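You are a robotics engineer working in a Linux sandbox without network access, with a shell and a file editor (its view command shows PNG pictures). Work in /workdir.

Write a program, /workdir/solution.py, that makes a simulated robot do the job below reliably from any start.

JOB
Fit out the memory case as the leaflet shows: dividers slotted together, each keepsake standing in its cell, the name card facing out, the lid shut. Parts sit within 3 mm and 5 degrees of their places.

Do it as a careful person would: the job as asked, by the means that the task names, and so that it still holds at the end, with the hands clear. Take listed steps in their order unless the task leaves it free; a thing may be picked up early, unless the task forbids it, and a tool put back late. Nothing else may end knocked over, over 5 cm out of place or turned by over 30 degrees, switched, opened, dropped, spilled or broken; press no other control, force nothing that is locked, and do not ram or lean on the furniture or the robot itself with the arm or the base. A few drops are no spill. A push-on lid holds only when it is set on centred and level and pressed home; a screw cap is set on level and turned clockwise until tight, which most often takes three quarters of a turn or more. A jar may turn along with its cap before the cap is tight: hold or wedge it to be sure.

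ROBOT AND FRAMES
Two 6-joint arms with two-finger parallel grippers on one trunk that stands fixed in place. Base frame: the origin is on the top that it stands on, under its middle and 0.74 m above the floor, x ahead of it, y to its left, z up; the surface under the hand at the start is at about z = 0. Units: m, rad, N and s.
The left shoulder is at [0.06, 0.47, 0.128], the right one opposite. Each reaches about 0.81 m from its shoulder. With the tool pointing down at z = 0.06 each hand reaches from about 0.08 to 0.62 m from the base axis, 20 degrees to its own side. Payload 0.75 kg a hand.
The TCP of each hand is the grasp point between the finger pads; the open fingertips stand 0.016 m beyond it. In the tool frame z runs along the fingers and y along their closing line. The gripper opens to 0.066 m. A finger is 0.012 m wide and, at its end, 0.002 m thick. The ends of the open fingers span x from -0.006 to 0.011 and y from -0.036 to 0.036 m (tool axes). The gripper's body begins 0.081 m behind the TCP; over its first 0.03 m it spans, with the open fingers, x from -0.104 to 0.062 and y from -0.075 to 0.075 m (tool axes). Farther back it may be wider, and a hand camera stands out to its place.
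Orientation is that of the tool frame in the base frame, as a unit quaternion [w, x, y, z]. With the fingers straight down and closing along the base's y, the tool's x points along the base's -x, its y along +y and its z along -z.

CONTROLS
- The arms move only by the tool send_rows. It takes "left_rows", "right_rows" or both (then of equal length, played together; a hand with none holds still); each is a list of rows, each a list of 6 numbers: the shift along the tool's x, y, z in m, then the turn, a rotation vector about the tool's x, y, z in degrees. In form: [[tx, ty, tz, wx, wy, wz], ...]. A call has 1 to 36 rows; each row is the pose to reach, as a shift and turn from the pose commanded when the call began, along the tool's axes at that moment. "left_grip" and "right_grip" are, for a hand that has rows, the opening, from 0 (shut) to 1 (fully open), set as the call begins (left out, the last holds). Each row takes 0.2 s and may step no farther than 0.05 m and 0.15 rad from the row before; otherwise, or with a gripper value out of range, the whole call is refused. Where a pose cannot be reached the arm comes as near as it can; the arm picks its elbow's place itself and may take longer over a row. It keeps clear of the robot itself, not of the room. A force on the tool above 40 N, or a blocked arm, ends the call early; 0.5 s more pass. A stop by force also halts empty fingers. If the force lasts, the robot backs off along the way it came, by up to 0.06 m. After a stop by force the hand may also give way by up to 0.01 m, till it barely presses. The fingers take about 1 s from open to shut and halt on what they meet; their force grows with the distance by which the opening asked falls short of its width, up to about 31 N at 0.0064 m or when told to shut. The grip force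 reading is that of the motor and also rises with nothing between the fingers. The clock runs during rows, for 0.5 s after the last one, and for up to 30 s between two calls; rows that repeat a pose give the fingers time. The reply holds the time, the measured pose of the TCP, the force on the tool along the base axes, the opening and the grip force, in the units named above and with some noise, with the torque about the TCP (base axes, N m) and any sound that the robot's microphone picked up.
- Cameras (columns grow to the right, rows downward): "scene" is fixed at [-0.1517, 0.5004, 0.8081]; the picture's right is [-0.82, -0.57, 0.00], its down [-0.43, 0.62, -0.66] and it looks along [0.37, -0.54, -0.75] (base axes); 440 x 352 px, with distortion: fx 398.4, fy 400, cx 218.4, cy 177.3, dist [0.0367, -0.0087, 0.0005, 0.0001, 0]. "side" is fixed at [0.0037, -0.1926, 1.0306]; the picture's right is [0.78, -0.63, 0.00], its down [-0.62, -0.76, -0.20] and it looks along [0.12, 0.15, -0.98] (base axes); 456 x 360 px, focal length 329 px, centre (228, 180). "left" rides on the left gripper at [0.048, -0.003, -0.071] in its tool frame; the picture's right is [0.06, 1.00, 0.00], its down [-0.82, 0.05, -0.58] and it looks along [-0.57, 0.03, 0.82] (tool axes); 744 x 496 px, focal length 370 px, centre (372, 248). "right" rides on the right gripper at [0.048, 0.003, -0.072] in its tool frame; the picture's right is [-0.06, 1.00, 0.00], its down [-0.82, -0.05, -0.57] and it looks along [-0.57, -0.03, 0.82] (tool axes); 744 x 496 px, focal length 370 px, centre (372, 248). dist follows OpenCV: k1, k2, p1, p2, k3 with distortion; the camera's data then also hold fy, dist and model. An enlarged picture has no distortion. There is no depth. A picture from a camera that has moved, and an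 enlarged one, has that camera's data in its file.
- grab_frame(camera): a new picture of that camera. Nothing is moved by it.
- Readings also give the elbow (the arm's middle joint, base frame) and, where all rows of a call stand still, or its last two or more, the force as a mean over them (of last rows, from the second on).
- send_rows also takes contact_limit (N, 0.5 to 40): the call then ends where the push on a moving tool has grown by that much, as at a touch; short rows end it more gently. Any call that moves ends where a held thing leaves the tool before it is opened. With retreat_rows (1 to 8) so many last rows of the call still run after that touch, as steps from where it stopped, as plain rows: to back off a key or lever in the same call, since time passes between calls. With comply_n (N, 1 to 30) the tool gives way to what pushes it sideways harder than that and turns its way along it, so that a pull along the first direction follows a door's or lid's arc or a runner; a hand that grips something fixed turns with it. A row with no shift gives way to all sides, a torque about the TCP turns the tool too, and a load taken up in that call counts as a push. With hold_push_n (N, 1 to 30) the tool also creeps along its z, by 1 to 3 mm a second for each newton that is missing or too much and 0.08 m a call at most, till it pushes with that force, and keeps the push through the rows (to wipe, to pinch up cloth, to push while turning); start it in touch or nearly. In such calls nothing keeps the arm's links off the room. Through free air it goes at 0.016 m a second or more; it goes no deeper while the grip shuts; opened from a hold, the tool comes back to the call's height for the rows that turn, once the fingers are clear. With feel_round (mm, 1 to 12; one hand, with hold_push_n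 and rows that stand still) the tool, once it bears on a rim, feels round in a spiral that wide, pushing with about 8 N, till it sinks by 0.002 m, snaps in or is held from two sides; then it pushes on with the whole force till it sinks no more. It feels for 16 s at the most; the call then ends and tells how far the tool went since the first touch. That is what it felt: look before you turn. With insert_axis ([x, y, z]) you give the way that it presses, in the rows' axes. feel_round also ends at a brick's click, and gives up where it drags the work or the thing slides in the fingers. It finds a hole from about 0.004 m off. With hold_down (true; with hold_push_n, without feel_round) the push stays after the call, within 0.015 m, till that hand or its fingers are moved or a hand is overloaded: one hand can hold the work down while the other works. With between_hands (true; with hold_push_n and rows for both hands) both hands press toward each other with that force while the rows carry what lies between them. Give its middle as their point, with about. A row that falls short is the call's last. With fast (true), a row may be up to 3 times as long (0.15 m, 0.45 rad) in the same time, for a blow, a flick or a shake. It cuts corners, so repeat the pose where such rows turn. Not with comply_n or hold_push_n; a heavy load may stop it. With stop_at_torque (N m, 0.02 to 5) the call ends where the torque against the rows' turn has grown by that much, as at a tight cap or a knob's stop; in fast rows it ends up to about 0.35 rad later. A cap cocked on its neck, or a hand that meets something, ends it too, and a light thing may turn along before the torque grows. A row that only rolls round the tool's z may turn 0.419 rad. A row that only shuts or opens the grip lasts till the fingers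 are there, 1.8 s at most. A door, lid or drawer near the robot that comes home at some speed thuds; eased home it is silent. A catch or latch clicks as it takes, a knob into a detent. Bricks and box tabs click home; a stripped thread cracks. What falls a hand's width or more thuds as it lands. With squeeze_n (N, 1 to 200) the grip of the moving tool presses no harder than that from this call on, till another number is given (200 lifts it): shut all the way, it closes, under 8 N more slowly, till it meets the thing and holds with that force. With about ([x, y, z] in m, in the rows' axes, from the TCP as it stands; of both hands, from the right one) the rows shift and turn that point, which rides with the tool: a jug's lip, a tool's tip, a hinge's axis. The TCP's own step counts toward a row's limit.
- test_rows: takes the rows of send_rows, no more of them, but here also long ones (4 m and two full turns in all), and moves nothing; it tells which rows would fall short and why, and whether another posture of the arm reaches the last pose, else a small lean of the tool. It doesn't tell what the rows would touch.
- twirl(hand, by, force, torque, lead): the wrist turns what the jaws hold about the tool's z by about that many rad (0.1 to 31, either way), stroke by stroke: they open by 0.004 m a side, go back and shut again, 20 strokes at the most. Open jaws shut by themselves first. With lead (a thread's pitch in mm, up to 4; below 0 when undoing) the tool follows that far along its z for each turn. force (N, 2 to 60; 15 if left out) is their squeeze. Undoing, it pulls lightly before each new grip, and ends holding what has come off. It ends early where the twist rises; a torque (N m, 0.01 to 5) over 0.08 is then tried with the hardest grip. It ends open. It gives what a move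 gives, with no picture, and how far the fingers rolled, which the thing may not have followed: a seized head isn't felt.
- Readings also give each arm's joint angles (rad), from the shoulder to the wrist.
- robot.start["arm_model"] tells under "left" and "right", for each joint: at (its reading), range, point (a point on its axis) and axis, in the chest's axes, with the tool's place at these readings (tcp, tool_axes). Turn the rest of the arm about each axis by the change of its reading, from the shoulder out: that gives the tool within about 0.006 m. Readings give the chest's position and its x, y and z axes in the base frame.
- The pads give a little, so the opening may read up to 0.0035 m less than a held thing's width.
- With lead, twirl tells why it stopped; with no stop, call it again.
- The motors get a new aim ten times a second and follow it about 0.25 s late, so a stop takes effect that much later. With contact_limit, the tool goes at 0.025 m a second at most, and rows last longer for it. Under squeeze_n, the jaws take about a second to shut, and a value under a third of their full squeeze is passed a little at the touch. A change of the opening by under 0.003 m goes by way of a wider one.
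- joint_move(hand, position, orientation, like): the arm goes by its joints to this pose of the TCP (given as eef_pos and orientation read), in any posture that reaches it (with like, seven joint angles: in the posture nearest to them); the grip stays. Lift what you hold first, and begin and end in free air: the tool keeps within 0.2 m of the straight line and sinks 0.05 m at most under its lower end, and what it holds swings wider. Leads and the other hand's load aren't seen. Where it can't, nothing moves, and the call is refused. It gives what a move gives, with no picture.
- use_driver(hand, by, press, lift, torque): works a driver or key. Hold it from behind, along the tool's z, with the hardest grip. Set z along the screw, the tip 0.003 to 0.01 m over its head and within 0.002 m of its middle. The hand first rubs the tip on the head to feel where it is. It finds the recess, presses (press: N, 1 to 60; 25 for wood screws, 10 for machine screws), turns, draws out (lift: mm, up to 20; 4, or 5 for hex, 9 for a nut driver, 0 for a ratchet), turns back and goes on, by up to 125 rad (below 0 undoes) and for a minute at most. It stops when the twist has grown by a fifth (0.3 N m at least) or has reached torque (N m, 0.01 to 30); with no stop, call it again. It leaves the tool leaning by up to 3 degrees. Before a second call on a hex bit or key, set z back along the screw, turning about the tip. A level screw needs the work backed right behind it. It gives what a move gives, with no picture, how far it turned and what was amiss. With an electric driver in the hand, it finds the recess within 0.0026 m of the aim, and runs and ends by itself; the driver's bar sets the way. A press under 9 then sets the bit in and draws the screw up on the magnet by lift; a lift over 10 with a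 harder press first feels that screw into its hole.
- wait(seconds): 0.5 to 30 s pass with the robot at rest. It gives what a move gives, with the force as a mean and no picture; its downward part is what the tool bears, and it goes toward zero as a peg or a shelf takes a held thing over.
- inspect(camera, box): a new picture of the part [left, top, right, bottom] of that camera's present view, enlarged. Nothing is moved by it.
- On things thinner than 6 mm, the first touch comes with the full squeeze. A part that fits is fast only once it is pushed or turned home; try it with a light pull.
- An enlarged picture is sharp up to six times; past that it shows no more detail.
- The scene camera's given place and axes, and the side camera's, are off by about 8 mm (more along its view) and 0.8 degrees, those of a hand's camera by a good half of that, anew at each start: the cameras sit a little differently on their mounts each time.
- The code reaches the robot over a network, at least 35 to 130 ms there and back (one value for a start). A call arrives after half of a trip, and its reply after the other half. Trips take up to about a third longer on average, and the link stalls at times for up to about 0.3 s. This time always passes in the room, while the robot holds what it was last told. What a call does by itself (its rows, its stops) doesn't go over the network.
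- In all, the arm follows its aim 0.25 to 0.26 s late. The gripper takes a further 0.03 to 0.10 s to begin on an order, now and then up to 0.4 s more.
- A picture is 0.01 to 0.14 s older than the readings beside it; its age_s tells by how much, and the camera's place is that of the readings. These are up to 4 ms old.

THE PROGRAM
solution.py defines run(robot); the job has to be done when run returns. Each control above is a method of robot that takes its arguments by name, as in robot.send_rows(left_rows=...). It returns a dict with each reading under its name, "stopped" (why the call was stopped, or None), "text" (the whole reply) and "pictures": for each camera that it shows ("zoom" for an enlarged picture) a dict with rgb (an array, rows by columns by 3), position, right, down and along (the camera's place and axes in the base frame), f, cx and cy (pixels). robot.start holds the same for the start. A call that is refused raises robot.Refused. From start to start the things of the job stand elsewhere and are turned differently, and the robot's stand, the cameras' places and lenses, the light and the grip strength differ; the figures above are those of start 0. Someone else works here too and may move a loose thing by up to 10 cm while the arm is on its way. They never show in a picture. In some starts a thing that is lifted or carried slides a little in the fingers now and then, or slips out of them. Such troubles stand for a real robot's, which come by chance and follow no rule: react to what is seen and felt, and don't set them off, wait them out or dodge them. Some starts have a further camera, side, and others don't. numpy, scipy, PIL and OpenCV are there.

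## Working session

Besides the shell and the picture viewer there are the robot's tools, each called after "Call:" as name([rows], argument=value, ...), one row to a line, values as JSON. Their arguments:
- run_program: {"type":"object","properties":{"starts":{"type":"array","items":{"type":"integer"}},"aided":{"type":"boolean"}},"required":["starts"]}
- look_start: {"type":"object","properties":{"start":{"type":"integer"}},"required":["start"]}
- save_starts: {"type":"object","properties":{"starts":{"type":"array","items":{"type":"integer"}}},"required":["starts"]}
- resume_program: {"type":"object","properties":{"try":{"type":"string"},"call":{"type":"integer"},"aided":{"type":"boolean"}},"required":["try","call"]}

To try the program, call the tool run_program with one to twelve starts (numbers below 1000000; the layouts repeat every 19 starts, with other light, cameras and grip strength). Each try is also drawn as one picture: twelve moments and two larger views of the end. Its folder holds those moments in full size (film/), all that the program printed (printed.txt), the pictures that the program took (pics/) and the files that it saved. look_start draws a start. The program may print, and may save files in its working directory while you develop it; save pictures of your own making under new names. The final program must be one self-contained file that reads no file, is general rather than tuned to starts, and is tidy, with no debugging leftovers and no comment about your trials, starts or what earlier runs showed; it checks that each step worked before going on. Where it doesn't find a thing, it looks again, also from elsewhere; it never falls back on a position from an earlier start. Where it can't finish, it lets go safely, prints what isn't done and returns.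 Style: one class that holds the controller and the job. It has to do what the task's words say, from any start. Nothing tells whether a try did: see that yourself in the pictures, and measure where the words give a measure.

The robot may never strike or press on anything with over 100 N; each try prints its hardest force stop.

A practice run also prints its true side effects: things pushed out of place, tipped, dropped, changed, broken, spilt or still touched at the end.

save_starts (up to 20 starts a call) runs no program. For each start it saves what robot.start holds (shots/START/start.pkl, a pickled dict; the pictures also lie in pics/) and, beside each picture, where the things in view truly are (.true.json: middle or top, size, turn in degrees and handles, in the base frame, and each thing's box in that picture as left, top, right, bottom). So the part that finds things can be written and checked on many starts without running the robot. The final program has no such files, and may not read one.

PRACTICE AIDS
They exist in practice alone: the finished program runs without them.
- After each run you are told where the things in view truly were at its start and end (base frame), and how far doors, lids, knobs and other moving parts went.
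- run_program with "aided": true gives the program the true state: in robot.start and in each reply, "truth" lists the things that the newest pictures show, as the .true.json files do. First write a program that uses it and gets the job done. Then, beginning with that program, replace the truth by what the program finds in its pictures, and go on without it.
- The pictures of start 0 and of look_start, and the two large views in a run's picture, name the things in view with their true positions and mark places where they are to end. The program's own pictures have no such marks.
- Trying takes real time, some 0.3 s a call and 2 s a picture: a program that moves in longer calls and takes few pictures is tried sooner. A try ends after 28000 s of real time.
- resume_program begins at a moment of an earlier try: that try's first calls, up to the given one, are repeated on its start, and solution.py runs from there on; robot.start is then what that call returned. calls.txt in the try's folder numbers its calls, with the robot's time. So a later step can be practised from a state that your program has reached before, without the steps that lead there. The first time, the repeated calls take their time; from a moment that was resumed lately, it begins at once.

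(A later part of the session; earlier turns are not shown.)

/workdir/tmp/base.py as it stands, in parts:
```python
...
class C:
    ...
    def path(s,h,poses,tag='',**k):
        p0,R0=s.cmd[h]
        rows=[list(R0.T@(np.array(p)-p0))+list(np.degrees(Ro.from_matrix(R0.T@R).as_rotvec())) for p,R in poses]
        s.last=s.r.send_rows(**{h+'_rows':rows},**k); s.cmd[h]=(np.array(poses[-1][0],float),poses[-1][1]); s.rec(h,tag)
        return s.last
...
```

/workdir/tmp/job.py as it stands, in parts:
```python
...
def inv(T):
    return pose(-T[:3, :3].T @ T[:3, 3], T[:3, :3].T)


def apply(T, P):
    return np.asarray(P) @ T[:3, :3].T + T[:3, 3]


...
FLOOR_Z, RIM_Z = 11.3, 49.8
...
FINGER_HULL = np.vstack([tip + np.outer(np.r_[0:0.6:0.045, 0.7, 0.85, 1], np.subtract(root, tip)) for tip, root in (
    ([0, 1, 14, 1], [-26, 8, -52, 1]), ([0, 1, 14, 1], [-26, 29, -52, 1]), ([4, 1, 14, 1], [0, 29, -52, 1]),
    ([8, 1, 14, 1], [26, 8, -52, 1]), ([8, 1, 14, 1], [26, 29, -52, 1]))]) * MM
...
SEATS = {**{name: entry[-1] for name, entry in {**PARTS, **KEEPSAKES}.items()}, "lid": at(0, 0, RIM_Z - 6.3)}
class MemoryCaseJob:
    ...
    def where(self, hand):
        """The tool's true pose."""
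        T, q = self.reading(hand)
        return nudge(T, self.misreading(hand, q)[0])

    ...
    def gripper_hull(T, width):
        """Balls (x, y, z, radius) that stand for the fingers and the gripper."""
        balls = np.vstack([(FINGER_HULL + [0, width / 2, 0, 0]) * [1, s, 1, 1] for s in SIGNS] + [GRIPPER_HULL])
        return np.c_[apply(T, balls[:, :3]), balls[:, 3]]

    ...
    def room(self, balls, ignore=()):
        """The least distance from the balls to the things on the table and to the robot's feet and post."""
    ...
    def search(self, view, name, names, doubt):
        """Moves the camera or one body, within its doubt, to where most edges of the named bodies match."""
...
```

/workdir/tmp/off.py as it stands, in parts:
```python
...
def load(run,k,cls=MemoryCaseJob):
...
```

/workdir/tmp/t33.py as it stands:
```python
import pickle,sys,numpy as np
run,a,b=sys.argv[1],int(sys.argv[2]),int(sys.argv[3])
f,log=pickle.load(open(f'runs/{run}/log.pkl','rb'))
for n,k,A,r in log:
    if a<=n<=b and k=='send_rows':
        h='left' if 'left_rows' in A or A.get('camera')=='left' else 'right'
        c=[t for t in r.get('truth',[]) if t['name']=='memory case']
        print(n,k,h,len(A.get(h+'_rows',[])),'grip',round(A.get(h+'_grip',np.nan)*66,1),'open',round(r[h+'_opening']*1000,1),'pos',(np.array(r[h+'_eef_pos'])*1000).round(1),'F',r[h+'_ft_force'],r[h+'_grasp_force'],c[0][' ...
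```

View /workdir/tmp/m.png

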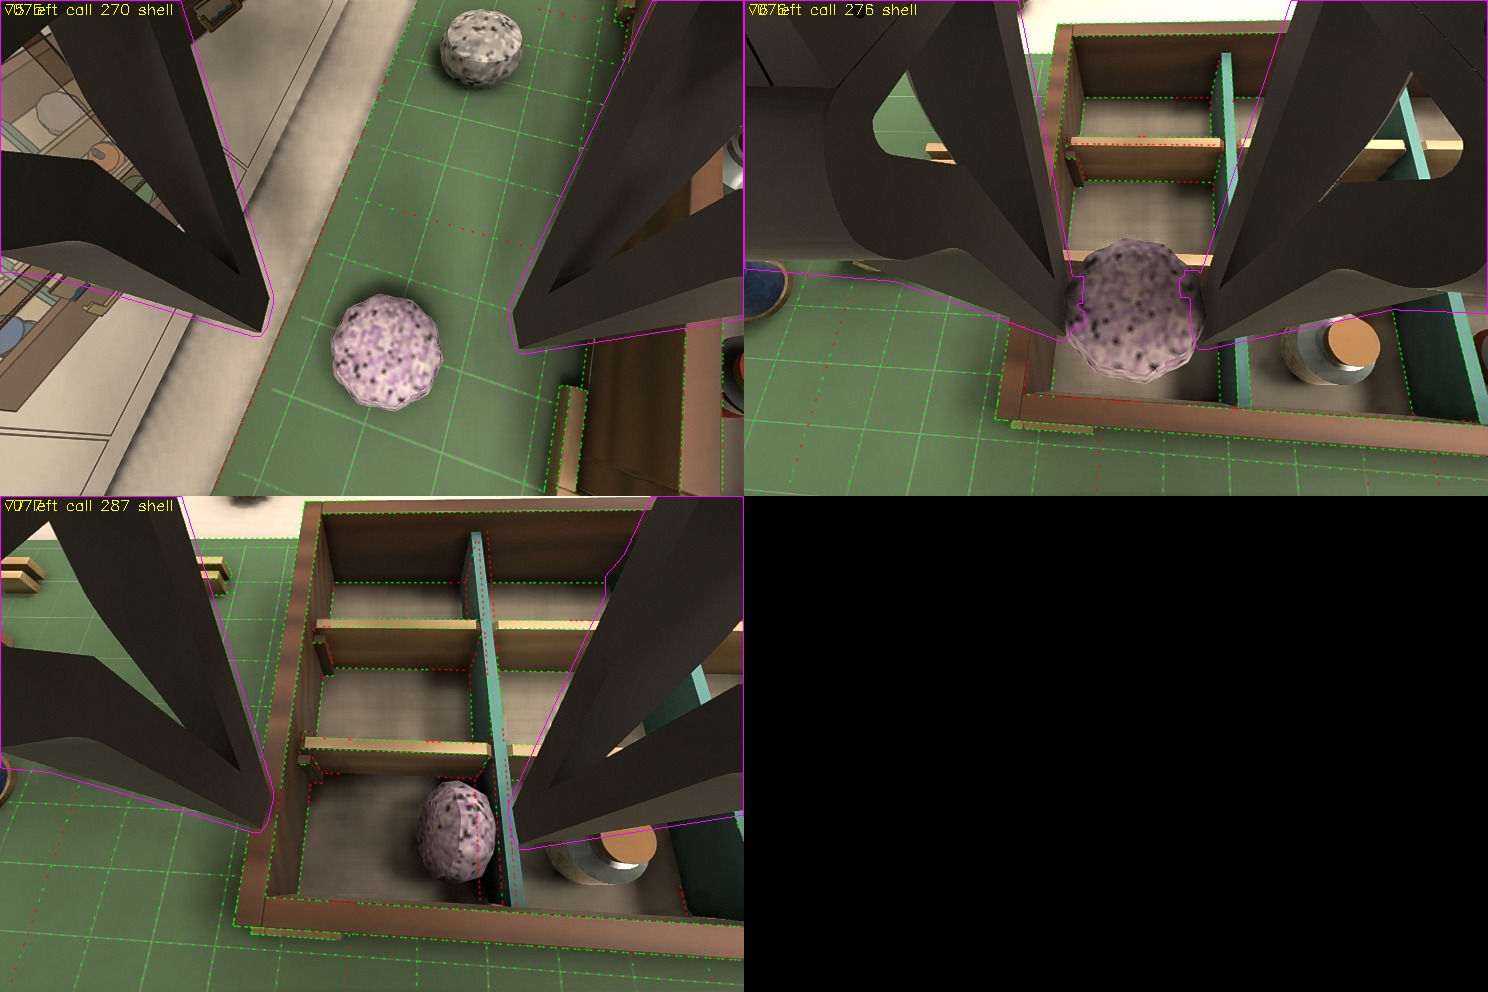

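```bash
cd /workdir && python3 tmp/t33.py 026_start72 272 288; python3 - <<'E'
import pickle,numpy as np
f,log=pickle.load(open('runs/026_start72/log.pkl','rb'))
for n,k,A,r in log:
    if 275<=n<=288:
        print(n,k,[ (t['name'],t['centre'],t['tilt']) for t in r.get('truth',[]) if 'shell' in t['name']], r['time'], {a:b for a,b in A.items() if 'rows' not in a})
for n,k,A,r in log:
    if n in(283,284,285): print(n,r['text'][:900]); print(np.round(A['left_rows'],4))
E
```

```text
272 send_rows left 3 grip nan open 48.0 pos [410.6  79.   25.3] F [10.9, -13.6, -1.3] 0.1 
273 send_rows left 1 grip 0.0 open 33.5 pos [411.3  79.   25.1] F [10.1, -11.5, 0.0] 13.0 
274 send_rows left 2 grip nan open 33.5 pos [412.1  78.2  38.1] F [0.8, -0.8, -4.8] 13.2 
275 send_rows left 21 grip nan open 33.5 pos [313.5 -79.9  89.3] F [-0.1, 1.8, 0.1] 13.5 [0.262, -0.015, 0.028]
277 send_rows left 3 grip nan open 33.5 pos [311.6 -77.6  62.8] F [6.8, -17.6, 0.9] 13.1 [0.262, -0.015, 0.028]
278 send_rows left 5 grip nan open 33.4 pos [311.2 -78.5  29.6] F [-2.2, 3.9, 2.0] 16.3 
279 send_rows left 1 grip nan open 33.4 pos [312.5 -76.6  31.2] F [-5.7, 14.4, -0.6] 16.0 
280 send_rows left 1 grip nan open 33.4 pos [313.4 -78.9  34.9] F [-2.6, 7.0, -0.8] 16.4 
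281 send_rows left 1 grip nan open 33.4 pos [312.6 -77.5  29.8] F [7.7, -16.8, -0.5] 15.8 
282 send_rows left 1 grip nan open 33.4 pos [312.5 -78.5  28.2] F [-3.6, 8.0, 3.0] 16.0 
283 send_rows left 1 grip 39.1 open 34.3 pos [312.4 -78.3  28.2] F [-3.4, 9.4, 3.1] 0.0 
284 send_rows left 1 grip 32.1 open 33.7 pos [312.3 -78.5  28.2] F [-1.6, 5.2, 4.2] 7.1 
285 send_rows left 5 grip nan open 33.8 pos [311.8 -79.1  77.9] F [-6.3, 16.0, -1.1] 6.6 [0.262, -0.014, 0.028]
286 send_rows left 1 grip 66.0 open 65.8 pos [312.  -79.4  77.9] F [-6.1, 12.6, -0.8] 0.0 [0.262, -0.014, 0.028]
288 send_rows left 33 grip nan open 65.8 pos [315.3 456.1 204.6] F [-5.0, 0.0, -3.7] 0.1 
275 send_rows [('sea urchin shell', [0.318, -0.086, 0.083], 2)] 455.9 {}Traceback (most recent call last):
  File "<stdin>", line 5, in <module>
KeyError: 'time'
```

```bash
cd /workdir && cat > tmp/t42.py <<'E'
import pickle,sys,glob,numpy as np,re
for run in sorted(glob.glob('runs/02[0-9]_*'))+sorted(glob.glob('runs/03[0-9]_*')):
    try: f,log=pickle.load(open(run+'/log.pkl','rb'))
    except Exception: continue
    steps=[(int(m[2]),m[1]) for m in re.finditer(r'^(\w[\w ]+) call (\d+) t',open(run+'/printed.txt').read(),re.M)]
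    S=[x for x in log if x[1]=='send_rows']
    for i,(n,k,A,r) in enumerate(S[:-2]):
        h='left' if 'left_rows' in A else 'right'
        if A.get('squeeze_n')==200 and A.get(h+'_grip',0)>0 and i:
            p=S[i-1][3]; ask=A[h+'_grip']*66; got=r[h+'_opening']*1000
            name=[s for c,s in steps if c<n][-1:] 
            if got<ask-1: print(run[5:],n,name,h,'held',round(p[h+'_opening']*1000,1),'ask',round(ask,1),'got',round(got,1),'dt',round(r['time']-p['time'],1),'F',r[h+'_ft_force'],'then',round(S[i+1][2].get(h+'_grip',np.nan)*66,1),round(S[i+1][3][h+'_opening']*1000,1),S[i+1][3][h+'_grasp_force'],round(S[i+2][3][h+'_opening']*1000,1),S[i+2][3][h+'_grasp_force'])
E
python3 tmp/t42.py; grep -A3 -h "^shell\|^compass\|^pebble" runs/026_*/printed.txt | grep -v sight | head -5; grep -h -B1 -A1 "   put" runs/026_start{57,63}/printed.txt | grep -v '^--' | cut -c1-150 | head -100
```

```text
021_start13 230 ['compass'] right held 33.5 ask 40.6 got 38.2 dt 1.0 F [2.4, 3.3, 5.5] then 36.0 38.2 0.1 35.6 0.0
021_start8 251 ['shell'] right held 33.5 ask 40.6 got 38.7 dt 1.8 F [0.3, 3.2, 1.1] then 36.5 38.8 0.0 36.3 0.2
022_start34 213 ['shell'] left held 33.5 ask 40.6 got 36.3 dt 5.6 F [-1.2, -0.2, -3.5] then 34.1 34.3 2.1 34.3 2.4
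022_start35 245 ['compass'] right held 33.3 ask 39.1 got 37.7 dt 1.0 F [1.5, 2.0, 7.7] then 35.5 35.1 0.1 35.1 0.1
026_start57 311 ['shell'] right held 33.6 ask 44.6 got 35.7 dt 6.4 F [1.4, 2.2, 1.1] then 33.5 35.2 0.1 33.8 0.0
026_start57 329 ['compass'] right held 33.6 ask 40.6 got 38.9 dt 1.4 F [1.3, 1.6, 1.6] then 36.7 38.9 0.0 36.3 0.1
026_start57 350 ['compass'] right held 33.4 ask 39.1 got 37.7 dt 1.9 F [1.6, 2.9, 3.5] then 35.5 34.7 0.1 35.4 0.1
026_start63 266 ['compass'] right held 33.3 ask 39.1 got 37.2 dt 1.4 F [-1.4, -2.8, 3.4] then 35.0 37.2 0.0 35.0 0.2
026_start68 301 ['compass'] right held 33.3 ask 40.6 got 38.4 dt 1.0 F [1.4, 3.6, 6.4] then 36.2 38.7 0.1 35.7 0.1
026_start68 322 ['compass'] right held 33.6 ask 40.6 got 39.0 dt 1.0 F [-0.5, 0.2, 8.0] then 36.8 39.0 0.0 36.9 0.1
026_start72 283 ['shell'] left held 33.4 ask 39.1 got 34.3 dt 5.6 F [-3.4, 9.4, 3.1] then 32.1 33.7 7.1 33.8 6.6
026_start75 336 ['reel'] right held 26.1 ask 38.2 got 36.2 dt 1.0 F [-0.3, 0.3, 8.8] then 34.0 32.9 0.1 33.7 0.1
shell call 272 t 403.2
   grasp left 33.6 of 34.6 12.9 [-0.35  0.34 -0.51  0.07 -0.17 -0.16] pitch 0 call 283
--
compass call 315 t 477.9
   grasp right 33.6 of 34.6 14.4 [-0.17  0.52 -1.    0.26  0.22  0.05] pitch 0 call 322
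   grasp right 21.2 of 20.8 14.0 [ 0.53  0.21 -0.15 -0.06 -0.35  0.05] pitch 7 call 233
   put [ 0.1  0.3 -0.4] tilt 0 21.2 [-6.0, -11.8, 3.3] call 244
   sight v86 moved 0.5 [917.48, 1.71, 1.0] tilt 0 off 0.4 ([0.9, -0.8, 0.0], 'tilt', 0) 
   grasp right 26.0 of 26.4 13.2 [-0.01 -0.69 -0.85 -0.11 -0.16  0.11] pitch 0 call 258
   put [ 1.  -0.6 -0.1] tilt 0 26.0 [-2.3, -3.7, 3.7] call 268
   sight v90 moved 1.5 [1155.96, 2.0, 1.0] tilt 0 off 1.5 ([0.1, 0.5, 0.0], 'tilt', 0) 
   grasp left 33.6 of 34.6 12.9 [-0.35  0.34 -0.51  0.07 -0.17 -0.16] pitch 0 call 283
   put [ 94.1 123.2  -5.6] tilt 0 33.6 [-0.7, 3.8, 4.5] call 289
   sight v94 moved 1.4 [2132.95, 2.85, 1.0] tilt 0 off 155.3 ([0.6, -0.3, 0.0], 'tilt', 0) 
   grasp right 33.6 of 34.6 12.6 [-0.21  0.75  0.75  0.07  0.11  0.08] pitch 14 call 303
   put [ 0.3  0.9 -0.6] tilt 3 33.6 [0.9, 1.5, 5.9] call 310
   sight v97 moved 0.8 [2080.28, 2.73, 0.99] tilt 0 off 0.4 ([0.5, -0.8, 0.0], 'tilt', 0) 
   grasp right 33.6 of 34.6 14.4 [-0.17  0.52 -1.    0.26  0.22  0.05] pitch 0 call 322
   put [-0.2 -0.2  0.4] tilt 0 33.6 [1.2, 2.9, 5.5] call 328
   sight v101 moved 1.0 [1650.03, 1.79, 1.0] tilt 0 off 2.1 ([-0.0, -0.5, 0.0], 'tilt', 0) 
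   grasp right 33.6 of 34.6 13.5 [ 1.96  0.2   0.33  0.2  -0.27 -0.17] pitch 0 call 343
   put [-0.6  0.7  0.2] tilt 1 33.4 [-7.3, -16.3, 0.5] call 349
   sight v105 moved 0.3 [1703.05, 1.84, 1.0] tilt 0 off 0.6 ([0.1, -0.6, 0.0], 'tilt', 0) 
   grasp right 34.5 of 35.4 13.0 [-0.51 -0.38  0.05 -0.    0.01  0.03] pitch 0 call 362
   put [ 0.2  0.7 -0.8] tilt 0 34.5 [-0.3, 2.4, 2.2] call 372
   sight v109 moved 0.4 [2409.06, 2.89, 1.0] tilt 0 off 0.2 ([0.5, -0.3, 0.0], 'tilt', 0) 
   grasp right 29.4 of 31.0 14.5 [ 0.33  0.3   0.04  0.07 -0.14 -0.07] pitch 20 call 386
   put [ -56.5 -158.8   -5.6] tilt 0 29.4 [0.6, 2.1, 6.1] call 392
   sight v113 moved 1.0 [1731.24, 2.6, 1.0] tilt 0 off 168.4 ([0.0, -0.1, 0.0], 'tilt', 0) 
   grasp right 29.4 of 31.0 13.2 [ 0.14  0.41 -0.04  0.07 -0.01 -0.05] pitch 0 call 403
   put [ 0.1  0.7 -0.6] tilt 0 29.4 [1.2, 2.0, 4.5] call 409
   sight v116 moved 1.9 [1613.23, 2.38, 1.0] tilt 0 off 0.8 ([0.6, -0.7, 0.0], 'tilt', 0) 
   grasp right 26.0 of 30.2 15.3 [ 0.04 -0.56  0.76  0.04  0.09  0.14] pitch 0 call 422
   put [0.4 0.8 0.4] tilt 0 26.0 [1.7, 3.5, 5.3] call 433
   sight v120 moved 2.4 [1896.05, 2.29, 1.0] tilt 0 off 2.5 ([-0.7, -0.8, 0.0], 'tilt', 0) 
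   grasp right 26.0 of 30.2 13.1 [-0.45 -0.19  0.64  0.15 -0.01  0.02] pitch 0 call 444
   put [0.  0.4 0.3] tilt 0 26.0 [-4.4, -12.1, 2.5] call 450
   sight v124 moved 1.0 [1907.99, 2.3, 1.0] tilt 0 off 0.9 ([0.1, -0.1, 0.0], 'tilt', 0) 
   grasp right 28.5 of 30.0 11.5 [-0.43  2.24  0.12  0.68  0.18 -0.02] pitch 0 call 464
   put [ 1.   0.8 -0.5] tilt 1 28.5 [0.9, 3.6, 4.8] call 478
   sight v128 moved 0.7 [1346.7, 2.31, 1.0] tilt 0 off 0.7 ([0.2, -0.3, 0.0], 'tilt', 0) 
   grasp left 30.4 of 32.4 12.9 [ 0.95 -1.29  1.62 -0.03 -0.26 -0.16] pitch 0 call 493
   put [ 0.8  0.3 -0. ] tilt 1 30.4 [4.4, -16.4, 2.3] call 501
   sight v132 moved 3.3 [2155.16, 2.42, 1.0] tilt 0 off 3.4 ([-0.1, -0.6, 0.0], 'tilt', 0) 
   grasp right 29.9 of 32.4 13.6 [-0.1   0.6  -0.77  0.03 -0.07  0.  ] pitch 0 call 516
   put [0.3 0.5 0.1] tilt 0 29.9 [0.9, 1.4, 6.5] call 522
   sight v136 moved 0.6 [2226.04, 2.53, 1.0] tilt 0 off 0.6 ([-0.2, -0.2, 0.0], 'tilt', 0) 
   grasp right 20.6 of 20.8 12.1 [-0.43 -0.37 -0.28 -0.12  0.22  0.1 ] pitch 30 call 164
   put [  94.1 -121.9   -4.8] tilt 0 20.6 [1.8, 0.9, 2.7] call 172
   sight v58 moved 1.3 [1000.36, 1.95, 1.0] tilt 0 off 155.1 ([-0.1, 0.3, 0.0], 'tilt', 0) 
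   grasp right 21.1 of 20.8 16.1 [-0.12 -0.44  0.01  0.07 -0.22 -0.09] pitch 0 call 182
   put [1.  0.8 0.6] tilt 3 20.9 [3.5, 5.1, 5.7] call 196
   sight v61 moved 1.5 [910.9, 1.75, 1.0] tilt 0 off 1.7 ([0.4, 0.3, 0.0], 'tilt', 0) 
   grasp right 25.8 of 26.4 16.5 [-0.05 -0.28 -0.4  -0.19 -0.12 -0.67] pitch 0 call 215
   put [-0.6  0.2 -0.1] tilt 0 25.8 [4.0, 6.2, 6.9] call 222
   sight v67 moved 0.8 [1103.05, 1.95, 1.0] tilt 0 off 0.6 ([-0.6, 0.2, 0.0], 'tilt', 0) 
   grasp right 33.7 of 34.6 12.6 [-0.62  0.12  0.44  0.04  0.13  0.21] pitch 0 call 234
   put [-0.3  0.1 -0.5] tilt 0 33.7 [-2.4, -2.9, 5.4] call 243
   sight v71 moved 1.4 [2211.67, 2.77, 1.0] tilt 0 off 1.2 ([0.3, -0.4, 0.0], 'tilt', 0) 
   grasp right 33.3 of 34.6 16.1 [-0.63  0.64 -1.06  0.04  0.22  0.33] pitch 14 call 257
   put [0.2 0.8 1.1] tilt 3 33.3 [0.2, -2.1, 1.7] call 265
   sight v75 moved 0.8 [1535.6, 1.69, 0.98] tilt 0 off 0.5 ([-0.4, -0.1, 0.0], 'tilt', 0) 
   grasp right 34.5 of 35.4 12.7 [-0.2   1.61  3.57  0.89  0.05  0.04] pitch 0 call 280
   put [-0.4  0.9 -0.6] tilt 1 34.5 [0.5, 2.7, 4.8] call 291
   sight v79 moved 0.9 [2388.62, 2.86, 1.0] tilt 0 off 1.2 ([-0.6, -0.1, 0.0], 'tilt', 0) 
   grasp right 29.6 of 31.0 12.9 [-0.94 -0.63 -2.28  0.15 -0.15  0.05] pitch 0 call 305
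   put [ 0.7  0.5 -0.7] tilt 0 29.6 [0.4, 0.6, 5.8] call 318
   sight v83 moved 1.0 [1631.42, 2.45, 1.0] tilt 0 off 1.1 ([-0.0, 0.3, 0.0], 'tilt', 0) 
   grasp right 26.4 of 30.2 12.6 [-0.04  1.96  0.53  0.62 -0.18  0.05] pitch 0 call 332
   put [0.6 0.2 0.1] tilt 0 26.4 [0.9, -0.8, 4.8] call 343
   sight v87 moved 1.5 [1952.81, 2.4, 1.0] tilt 0 off 1.5 ([-0.6, 0.5, 0.0], 'tilt', 0) 
   grasp right 28.6 of 30.0 13.2 [-0.02  0.01 -0.97 -0.1   0.29  0.06] pitch 0 call 356
   put [0.8 0.4 0.1] tilt 0 28.6 [-0.3, -4.6, 3.6] call 365
   sight v91 moved 1.7 [1257.14, 2.19, 1.0] tilt 0 off 1.8 ([-0.6, -0.2, 0.0], 'tilt', 0) 
   grasp right 28.6 of 30.0 16.1 [ 0.18 -0.89  0.13 -0.16 -0.05 -0.12] pitch 0 call 379
   put [-0.2 -0.2 -1.4] tilt 0 28.6 [0.1, 2.3, 4.6] call 385
   sight v95 moved 1.0 [1274.43, 2.21, 1.0] tilt 0 off 0.9 ([-0.1, -0.7, 0.0], 'tilt', 0) 
   grasp left 29.9 of 32.4 12.4 [-0.45 -0.01 -0.18  0.    0.1  -0.34] pitch 0 call 397
   put [-0.6 -0.6 -0.2] tilt 0 29.9 [-1.1, 3.6, 4.2] call 409
   sight v99 moved 0.5 [2262.75, 2.59, 1.0] tilt 0 off 0.6 ([-0.4, -0.4, 0.0], 'tilt', 0) 
```

```bash
cd /workdir && python3 - <<'E'
import pickle,numpy as np
for run,c in (('026_start72',283),('026_start57',311),('022_start34',213)):
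    f,log=pickle.load(open(f'runs/{run}/log.pkl','rb'))
    for n,k,A,r in log:
        if c-3<=n<=c+3 and 'time' in r:
            h='left' if 'left_rows' in A else 'right'
            print(run,n,r['time'],len(A[h+'_rows']),np.round(np.array(A[h+'_rows'])[-1]*[1e3,1e3,1e3,1,1,1],1),round(A.get(h+'_grip',np.nan)*66,1),round(r[h+'_opening']*1000,1),r[h+'_grasp_force'],[ (t['centre'],t['tilt']) for t in r.get('truth',[]) if 'shell' in t['name']])
        if n==c: print(r['text'][:1500])
E
```

```text
026_start72 280 461.6 1 [-2.7  4.9 -8.  -1.1  0.5  0.5] nan 33.4 16.4 [([0.318, -0.085, 0.029], 1)]
026_start72 281 462.4 1 [-0.7 -2.6 -2.8  0.3  0.  -0.2] nan 33.4 15.8 [([0.317, -0.084, 0.023], 1)]
026_start72 282 463.5 1 [-4.3 -4.  19.6  1.5 -0.4  0.2] nan 33.4 16.0 [([0.317, -0.085, 0.022], 1)]
026_start72 283 469.1 1 [0. 0. 0. 0. 0. 0.] 39.1 34.3 0.0 [([0.317, -0.084, 0.022], 0)]
time: 469.1
left_eef_pos: [0.3124, -0.0783, 0.0282]
left_orientation: [0.03, 0.995, 0.027, 0.089]
left_ft_force: [-3.4, 9.4, 3.1]
left_mean force: [-3.6, 11.15, 2.73]
left_ft_torque: [-0.35, 0.07, -0.16]
left_opening: 0.0343
left_grasp_force: 0.0
left_joint angles: [1.187, 0.965, 0.0, 0.689, -0.15, 1.37, -1.88]
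left_elbow: [0.165, 0.21, 0.2501]
right_eef_pos: [0.3161, -0.4389, 0.2074]
right_orientation: [-0.005, -0.003, 1.0, 0.023]
right_ft_force: [1.3, -0.1, -0.4]
right_mean force: [0.93, 0.67, -0.28]
right_ft_torque: [0.02, 0.03, -0.07]
right_opening: 0.0659
right_grasp_force: 0.0
right_joint angles: [0.086, -0.328, 0.0, 1.979, 0.047, 1.496, 0.073]
right_elbow: [0.02, -0.4733, 0.4309]
left joints allow a turn about the tool's z of: [1.047, -4.887]
chest position: [-0.0001, -0.0001, 0.1279]
chest axes: [[1.0, 0.0, 0.0], [0.0, 1.0, 0.0], [0.0, 0.0, 1.0]]
026_start72 284 469.9 1 [0. 0. 0. 0. 0. 0.] 32.1 33.7 7.1 [([0.317, -0.085, 0.022], 0)]
026_start72 285 471.5 5 [ 12.8   5.5 -54.2  -0.7   0.1   0.7] nan 33.8 6.6 [([0.316, -0.085, 0.071], 0)]
026_start72 286 472.7 1 [0. 0. 0. 0. 0. 0.] 66.0 65.8 0.0 [([0.317, -0.062, 0.027], 108)]
026_start57 308 464.3 1 [-2.4  4.7 -4.5 -0.4  0.1 -0.3] nan 33.6 13.3 [([0.316, -0.088, 0.059], 4)]
026_start57 309 465.9 5 [ 9.7 -3.  37.1  0.6 -0.   0. ] nan 33.6 13.1 [([0.316, -0.088, 0.025], 4)]
026_start57 310 466.9 2 [ 0.6  0.4  4.1 -0.1 -0.1  0.1] nan 33.6 12.2 [([0.317, -0.087, 0.023], 4)]
026_start57 311 473.3 1 [0. 0. 0. 0. 0. 0.] 44.6 35.7 0.1 [([0.317, -0.087, 0.022], 0)]
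time: 473.3
left_eef_pos: [0.3193, 0.4643, 0.201]
left_orientation: [0.004, 0.005, 1.0, -0.011]
left_ft_force: [0.7, -1.1, 0.9]
left_mean force: [1.81, -0.32, 0.19]
left_ft_torque: [-0.01, 0.0, 0.06]
left_opening: 0.0655
left_grasp_force: 0.0
left_joint angles: [0.005, -0.33, 0.0, 2.002, 0.021, 1.461, -0.007]
left_elbow: [0.0192, 0.4701, 0.4311]
right_eef_pos: [0.3196, -0.0882, 0.0307]
right_orientation: [0.127, 0.009, 0.991, -0.032]
right_ft_force: [1.4, 2.2, 1.1]
right_mean force: [1.13, 2.44, 1.7]
right_ft_torque: [-0.22, 0.16, -0.07]
right_opening: 0.0357
right_grasp_force: 0.1
right_joint angles: [1.084, 0.456, 0.0, 1.628, -0.302, 1.016, 1.257]
right_elbow: [0.1471, -0.3061, 0.371]
right joints allow a turn about the tool's z of: [1.745, -4.189]
chest position: [0.0001, 0.0, 0.1279]
chest axes: [[1.0, 0.0, 0.0], [0.0, 1.0, 0.0], [0.0, 0.0, 1.0]]
026_start57 312 474.7 1 [0. 0. 0. 0. 0. 0.] 33.5 35.2 0.1 [([0.317, -0.087, 0.022], 0)]
026_start57 313 476.3 5 [-18.3   1.7 -65.5  -1.8  -0.8   0.3] nan 33.8 0.0 [([0.317, -0.088, 0.022], 0)]
026_start57 314 477.9 1 [0. 0. 0. 0. 0. 0.] 66.0 65.8 0.0 [([0.317, -0.088, 0.022], 0)]
022_start34 210 339.4 5 [-10.1  -6.4  49.4   1.3  -0.8  -0.4] nan 33.5 15.2 [([0.316, -0.087, 0.023], 1)]
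022_start34 211 340.2 1 [ 4.5  4.3 -8.8 -1.   0.3 -0.3] nan 33.5 15.8 [([0.317, -0.086, 0.026], 1)]
022_start34 212 341.2 2 [-1.   0.2 -8.5 -0.8  0.4  0. ] nan 33.5 16.1 [([0.317, -0.086, 0.024], 1)]
022_start34 213 346.8 1 [0. 0. 0. 0. 0. 0.] 40.6 36.3 0.1 [([0.317, -0.085, 0.022], 0)]
time: 346.8
left_eef_pos: [0.3138, -0.0789, 0.0302]
left_orientation: [0.035, 0.996, 0.026, 0.083]
left_ft_force: [-1.2, -0.2, -3.5]
left_mean force: [3.71, -9.12, -1.41]
left_ft_torque: [-0.1, -0.1, -0.12]
left_opening: 0.0363
left_grasp_force: 0.1
left_joint angles: [1.18, 0.962, 0.0, 0.688, -0.133, 1.368, -1.89]
left_elbow: [0.1669, 0.2109, 0.251]
right_eef_pos: [0.3062, -0.4496, 0.2037]
right_orientation: [-0.002, -0.005, 1.0, 0.029]
right_ft_force: [1.0, 1.3, -0.4]
right_mean force: [1.2, 0.42, -0.23]
right_ft_torque: [0.02, 0.02, -0.03]
right_opening: 0.0659
right_grasp_force: 0.1
right_joint angles: [0.035, -0.365, 0.0, 2.023, 0.059, 1.485, 0.019]
right_elbow: [0.009, -0.472, 0.4299]
left joints allow a turn about the tool's z of: [1.047, -4.887]
chest position: [-0.0, -0.0001, 0.128]
chest axes: [[1.0, 0.0, 0.0], [0.0, 1.0, 0.0], [0.0, 0.0, 1.0]]
022_start34 214 348.1 1 [0. 0. 0. 0. 0. 0.] 34.1 34.3 2.1 [([0.317, -0.085, 0.022], 0)]
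022_start34 215 349.7 5 [  8.1   4.2 -41.4   0.2  -0.3   1.1] nan 34.3 2.4 [([0.317, -0.087, 0.072], 0)]
022_start34 216 350.8 1 [0. 0. 0. 0. 0. 0.] 66.0 65.9 0.0 [([0.317, -0.087, 0.022], 0)]
```

```bash
cd /workdir && cat tmp/off.py; cat > tmp/t43.py <<'E'
import sys; sys.path.insert(0,'tmp')
from off import *
import glob,re
for run,c,name in (('026_start72',283,'shell'),('026_start57',311,'shell'),('022_start34',213,'shell'),('021_start8',251,'shell'),('021_start13',230,'compass'),('022_start35',245,'compass'),('026_start57',329,'compass'),('026_start57',350,'compass'),('026_start63',266,'compass'),('026_start68',301,'compass'),('026_start68',322,'compass'),('026_start75',336,'reel')):
    f,log=pickle.load(open(f'runs/{run}/log.pkl','rb'))
    k=max(int(p[-7:-4]) for p in glob.glob(f'runs/{run}/v*.pkl') if 1)
    ns=[n for n,kk,A,r in log if kk in('grab_frame',) and n<c]
    nv=len(ns)+2
    j,v=load(run,nv)
    r=[x for x in log if x[0]==c][0]; h='left' if 'left_rows' in r[2] else 'right'
    j.now=r[3]; T=j.where(h); got=r[3][h+'_opening']
    rel=inv(j.bodies['case'].T@SEATS[name])@T
    def side(w,s):
        b=j.gripper_hull(T,w); n=len(FINGER_HULL); b=b[:n] if s<0 else b[n:2*n]
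        g=[(j.room(x[None],[name,'board'])) for x in b]; i=np.argmin(g); return round(g[i]*1000,1),(apply(inv(j.bodies['case'].T),b[i,:3])*1000).round().tolist()
    print(run,c,name,h,j.arms[h].held,'got',round(got*1000,1),'tcp',(rel[:3,3]*1000).round(1),'z',rel[:3,2].round(2),'y',rel[:3,1].round(2),side(got,-1),side(got,1))
E
export OMP_NUM_THREADS=1 OPENBLAS_NUM_THREADS=1; python3 tmp/t43.py
```

```text
# offline: rebuild a job from a saved view
import sys; sys.path.insert(0,'/workdir/tmp')
from dbg import *
class Fake:
    def __init__(s,start): s.start=start
def forms(n):
    if n=='board': return board_shape()
    if n=='case': return case_shape()
    if n in PARTS: return PARTS[n][0]
    if n=='lid': return LID
    if n in FIXTURES: return FIXTURES[n][0]
    if n in KEEPSAKES: return KEEPSAKES[n][0]
    return None
def load(run,k,cls=MemoryCaseJob):
    j=cls(Fake(pickle.load(open(f'/workdir/runs/{run}/start.pkl','rb'))))
    d,st=pickle.load(open(f'/workdir/runs/{run}/v{k:03d}.pkl','rb'))
    v=NS(**d); v.rgb=cv2.imdecode(d['rgb'],1).astype(np.float32); v.hidden=cv2.imdecode(d['hidden'],0)
    if 'fingers' in d: v.fingers=cv2.imdecode(d['fingers'],0)
    j.now=st['now']; j.st=st; j.fallen=dict(st.get('fallen',{}))
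    for n,b in st['bodies'].items(): j.bodies[n]=NS(**{'seat':None,'width':0,**b}); j.bodies[n].shape=forms(n)
    for h,a in st['arms'].items():
        vars(j.arms[h]).update(a); arm=j.arms[h]
        if arm.fixes: arm.gain=np.linalg.inv(j.kinship(arm.fixes,arm.fixes)+block_diag(*[f.covariance for f in arm.fixes]))
    return j,v
026_start72 283 shell left None got 34.3 tcp [-4.5  1.4 16.5] z [ 0.25 -0.04 -0.97] y [-0.01 -1.    0.04] (np.float64(-2.6), [29.0, -36.0, 44.0]) (np.float64(1.0), [26.0, -104.0, 49.0])
026_start57 311 shell right None got 35.7 tcp [-1.5  1.7 18.5] z [ 0.24 -0.04 -0.97] y [ 0.01  1.   -0.04] (np.float64(0.8), [26.0, -104.0, 51.0]) (np.float64(1.2), [46.0, -52.0, 13.0])
022_start34 213 shell left None got 36.3 tcp [-4.5  1.6 19.4] z [ 0.24 -0.05 -0.97] y [-0.01 -1.    0.05] (np.float64(3.5), [31.0, -47.0, 45.0]) (np.float64(1.5), [28.0, -104.0, 50.0])
021_start8 251 shell right right short divider got 38.7 tcp [ 1.1  3.  22.6] z [ 0.24 -0.04 -0.97] y [ 0.01  1.   -0.04] (np.float64(2.3), [30.0, -103.0, 52.0]) (np.float64(-1.3), [16.0, -39.0, 77.0])
021_start13 230 compass right right short divider got 38.2 tcp [ 4.  -0.7 18.9] z [-0. -0. -1.] y [ 0.  1. -0.] (np.float64(1.4), [14.0, 40.0, 43.0]) (np.float64(-0.3), [-13.0, 105.0, 49.0])
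022_start35 245 compass right right short divider got 37.7 tcp [ 4.9 -0.5 20.8] z [ 0.  0. -1.] y [0. 1. 0.] (np.float64(2.6), [14.0, 42.0, 42.0]) (np.float64(0.3), [-12.0, 105.0, 51.0])
026_start57 329 compass right left short divider got 38.9 tcp [ 2.3 -0.1 19.6] z [-0.   -0.01 -1.  ] y [-0.01  1.   -0.01] (np.float64(-3.0), [1.0, 32.0, 63.0]) (np.float64(-1.3), [15.0, 106.0, 49.0])
026_start57 350 compass right left short divider got 37.7 tcp [ 5.5  0.  21.1] z [-0.01 -0.01 -1.  ] y [ 0.01  1.   -0.01] (np.float64(-1.1), [-12.0, 39.0, 51.0]) (np.float64(-0.1), [19.0, 106.0, 51.0])
026_start63 266 compass right right short divider got 37.2 tcp [ 1.8 -0.7 20.5] z [ 0.24  0.04 -0.97] y [-0.01  1.    0.04] (np.float64(-0.4), [-17.0, 38.0, 42.0]) (np.float64(0.1), [-21.0, 105.0, 50.0])
026_start68 301 compass right None got 38.4 tcp [ 4.5 -1.9 19.9] z [-0.12  0.04 -0.99] y [0.01 1.   0.04] (np.float64(-0.9), [16.0, 38.0, 41.0]) (np.float64(1.7), [20.0, 103.0, 50.0])
026_start68 322 compass right None got 39.0 tcp [ 5.2 -1.4 19.6] z [-0. -0. -1.] y [-0.01  1.   -0.  ] (np.float64(0.9), [-9.0, 40.0, 41.0]) (np.float64(-0.0), [18.0, 105.0, 49.0])
026_start75 336 reel right None got 36.2 tcp [ 4.2 -0.4 22. ] z [ 0.12  0.02 -0.99] y [-0.25  0.97 -0.01] (np.float64(0.6), [-56.0, 40.0, 41.0]) (np.float64(0.2), [-46.0, 105.0, 50.0])
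```

```bash
cd /workdir && cat > tmp/t44.py <<'E'
import pickle,sys,glob,numpy as np,re,collections
D=collections.defaultdict(list)
for run in sorted(glob.glob('runs/02[0-9]_*'))+sorted(glob.glob('runs/03[0-9]_*')):
    try: f,log=pickle.load(open(run+'/log.pkl','rb'))
    except Exception: continue
    steps=[(int(m[2]),m[1]) for m in re.finditer(r'^(\w[\w ]+) call (\d+) t',open(run+'/printed.txt').read(),re.M)]
    for i,(n,k,A,r) in enumerate(log):
        if k!='send_rows' or not i or 'time' not in log[i-1][3]: continue
        h='left' if 'left_rows' in A else 'right'
        if A.get(h+'_grip',0)>0:
            p=log[i-1][3]; ask=A[h+'_grip']*66; got=r[h+'_opening']*1000; dt=r['time']-p['time']
            name=([s for c,s in steps if c<n] or [''])[-1]
            if A.get('squeeze_n')==200: D[name].append(f"{dt:.1f}/{ask:.0f}/{got:.1f}")
            elif got<ask-1 or got>ask+1: print('  set',run[5:],n,name,round(ask,1),round(got,1),round(dt,1))
for k,v in D.items():
    if k in('shell','compass','pebble','buoy','film tub'): print(k,' '.join(v))
E
python3 tmp/t44.py
```

```text
  set 021_start13 231 compass 36.0 38.2 1.3
  set 021_start8 252 shell 36.5 38.8 1.4
  set 026_start57 312 shell 33.5 35.2 1.4
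  set 026_start57 330 compass 36.7 38.9 1.3
  set 026_start63 267 compass 35.0 37.2 1.3
  set 026_start68 302 compass 36.2 38.7 1.2
  set 026_start68 323 compass 36.8 39.0 1.3
  set 026_start72 284 shell 32.1 33.7 0.8
  set 026_start75 337 reel 34.0 32.9 1.3
shell 1.0/39/38.2 1.0/48/46.7 1.8/41/38.7 1.0/39/39.2 5.6/41/36.3 1.4/39/38.2 1.5/48/47.7 1.9/39/38.6 1.6/66/65.8 1.3/39/39.2 1.0/48/47.5 1.2/41/39.6 1.0/41/40.1 1.1/39/38.2 1.0/41/39.8 1.6/48/47.6 6.4/45/35.7 1.1/41/40.1 0.9/48/47.4 0.9/39/39.6 0.9/39/38.7 1.0/39/39.3 5.6/39/34.3 1.0/41/40.3
compass 1.0/41/38.2 0.9/39/38.9 1.0/39/38.4 1.3/39/38.5 1.4/39/38.2 1.0/39/37.7 1.4/39/39.0 1.6/66/66.1 0.9/39/39.0 1.3/39/39.4 1.1/39/38.2 1.9/39/38.8 1.4/41/38.9 1.9/39/37.7 1.4/39/37.2 1.0/41/38.4 1.0/41/39.0 1.0/39/39.0 1.0/39/38.3
pebble 1.0/40/39.6 1.0/40/39.6 1.9/40/39.5 1.0/40/40.3 1.3/40/39.4 1.0/40/39.3 1.9/40/39.5 1.6/66/66.1 1.0/40/39.3 0.9/40/39.1 1.1/48/48.4 1.0/40/39.3 1.3/41/41.5 1.0/40/39.3 1.0/40/39.4 0.9/40/39.2
buoy 1.0/36/35.3 1.5/36/35.6 1.0/36/35.3 1.0/36/35.5 1.1/36/35.1 1.0/36/35.5 1.9/36/35.4 1.3/36/35.4 1.5/36/35.6 1.8/44/44.4 1.8/36/35.4 1.0/37/36.4 1.0/36/35.7 1.4/36/35.4 0.9/36/35.6
film tub 1.0/37/36.7 1.8/40/40.3 1.0/38/38.1 1.0/38/39.0 1.9/37/36.9 1.0/37/36.3 1.7/66/65.5 1.0/18/17.9 1.0/38/37.8 1.0/37/36.7 1.0/37/36.7 1.1/40/40.0 1.9/38/38.0 1.0/40/40.3 1.9/38/38.0 1.0/37/37.1 1.0/38/38.1 1.0/38/38.1 1.0/38/38.0
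```

```bash
cd /workdir && cat > tmp/t43.py <<'E'
import sys; sys.path.insert(0,'tmp')
from off import *
import glob,re
def view_before(run,c):
    txt=open(f'runs/{run}/printed.txt').read()
    m=re.search(rf'call {c-1}\n\s+sight v(\d+)',txt); return int(m[1])
for run,c,name in (('026_start72',283,'shell'),('026_start57',311,'shell'),('022_start34',213,'shell'),('021_start8',251,'shell'),('021_start13',230,'compass'),('022_start35',245,'compass'),('026_start57',329,'compass'),('026_start57',350,'compass'),('026_start63',266,'compass'),('026_start68',301,'compass'),('026_start68',322,'compass'),('026_start75',336,'reel')):
    f,log=pickle.load(open(f'runs/{run}/log.pkl','rb'))
    try: j,v=load(run,view_before(run,c))
    except Exception as e: print(run,e); continue
    r=[x for x in log if x[0]==c][0]; h='left' if 'left_rows' in r[2] else 'right'
    j.now=r[3]; T=j.where(h); got=r[3][h+'_opening']
    rel=inv(j.bodies['case'].T@SEATS[name])@T
    def side(w,s):
        b=j.gripper_hull(T,w); n=len(FINGER_HULL); b=b[:n] if s<0 else b[n:2*n]; low=apply(inv(j.bodies['case'].T),b[:,:3])[:,2].min()*1000-1-FLOOR_Z
        b=b[b[:,2]>b[:,2].min()+.01]
        g=[(j.room(x[None],[name,'board'])) for x in b]; i=np.argmin(g); return float(round(g[i]*1000,1)),(apply(inv(j.bodies['case'].T),b[i,:3])*1000).round().astype(int).tolist(),(apply(inv(T),b[i,:3])*1000).round().astype(int).tolist(),float(round(low,1))
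    print(run[4:],c,name,h,'got',round(got*1000,1),'tcp',(rel[:3,3]*1000).round(1),'z',rel[:3,2].round(2),side(got,-1),side(got,1))
E
export OMP_NUM_THREADS=1 OPENBLAS_NUM_THREADS=1; python3 tmp/t43.py
```

```text
start72 283 shell left got 34.3 tcp [-5.5  0.6 16.9] z [ 0.25 -0.04 -0.97] (-0.1, [30, -39, 42], [-13, -32, -19], 1.7) (0.2, [25, -105, 50], [-15, 35, -25], 3.1)
start57 311 shell right got 35.7 tcp [-0.3  2.2 18.4] z [ 0.24 -0.04 -0.97] (1.3, [27, -104, 51], [19, -35, -25], 2.7) (-1.3, [33, -38, 40], [16, 31, -16], 1.1)
start34 213 shell left got 36.3 tcp [-4.3  2.2 18.8] z [ 0.24 -0.05 -0.97] (-1.2, [33, -37, 41], [-12, -32, -16], 3.4) (1.9, [27, -104, 52], [-15, 36, -25], 5.1)
start8 251 shell right got 38.7 tcp [ 1.9  2.  22. ] z [ 0.24 -0.04 -0.97] (1.1, [31, -105, 51], [18, -35, -22], 6.2) (-1.2, [36, -38, 41], [15, 32, -13], 4.7)
start13 230 compass right got 38.2 tcp [ 4.2 -1.1 19.1] z [-0.  0. -1.] (1.3, [15, 39, 43], [-11, -31, -13], 4.1) (0.2, [-13, 105, 49], [17, 34, -19], 4.1)
start35 245 compass right got 37.7 tcp [ 4.8 -0.7 20.6] z [ 0. -0. -1.] (2.4, [14, 41, 42], [-9, -30, -10], 5.6) (0.3, [-12, 105, 51], [17, 34, -19], 5.5)
start57 329 compass right got 38.9 tcp [ 3.5 -0.7 19.7] z [-0. -0. -1.] (1.7, [-11, 41, 41], [14, -31, -10], 4.7) (-0.6, [16, 106, 49], [-13, 34, -19], 4.6)
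start57 350 compass right got 37.7 tcp [ 5.4 -1.  21.8] z [-0.   -0.01 -1.  ] (2.5, [15, 41, 43], [-9, -30, -10], 6.9) (1.1, [18, 105, 51], [-13, 34, -19], 6.6)
start63 266 compass right got 37.2 tcp [ 1.5 -0.3 20.7] z [ 0.24  0.04 -0.97] (0.0, [-18, 39, 42], [16, -32, -16], 3.3) (-0.2, [-21, 105, 50], [18, 35, -22], 5.0)
start68 301 compass right got 38.4 tcp [ 4.1 -1.6 19.8] z [-0.12  0.04 -0.99] (-0.7, [16, 38, 41], [-11, -32, -13], 4.1) (1.5, [19, 104, 49], [-13, 34, -19], 5.7)
start68 322 compass right got 39.0 tcp [ 4.9 -1.1 19.5] z [-0. -0. -1.] (1.3, [-9, 40, 41], [14, -31, -10], 4.6) (-0.3, [18, 105, 49], [-13, 34, -19], 4.4)
start75 336 reel right got 36.2 tcp [ 3.7 -1.  22.1] z [ 0.12  0.02 -0.99] (-0.1, [-56, 39, 42], [14, -29, -10], 6.4) (0.0, [-75, 98, 50], [17, 33, -19], 6.1)
```

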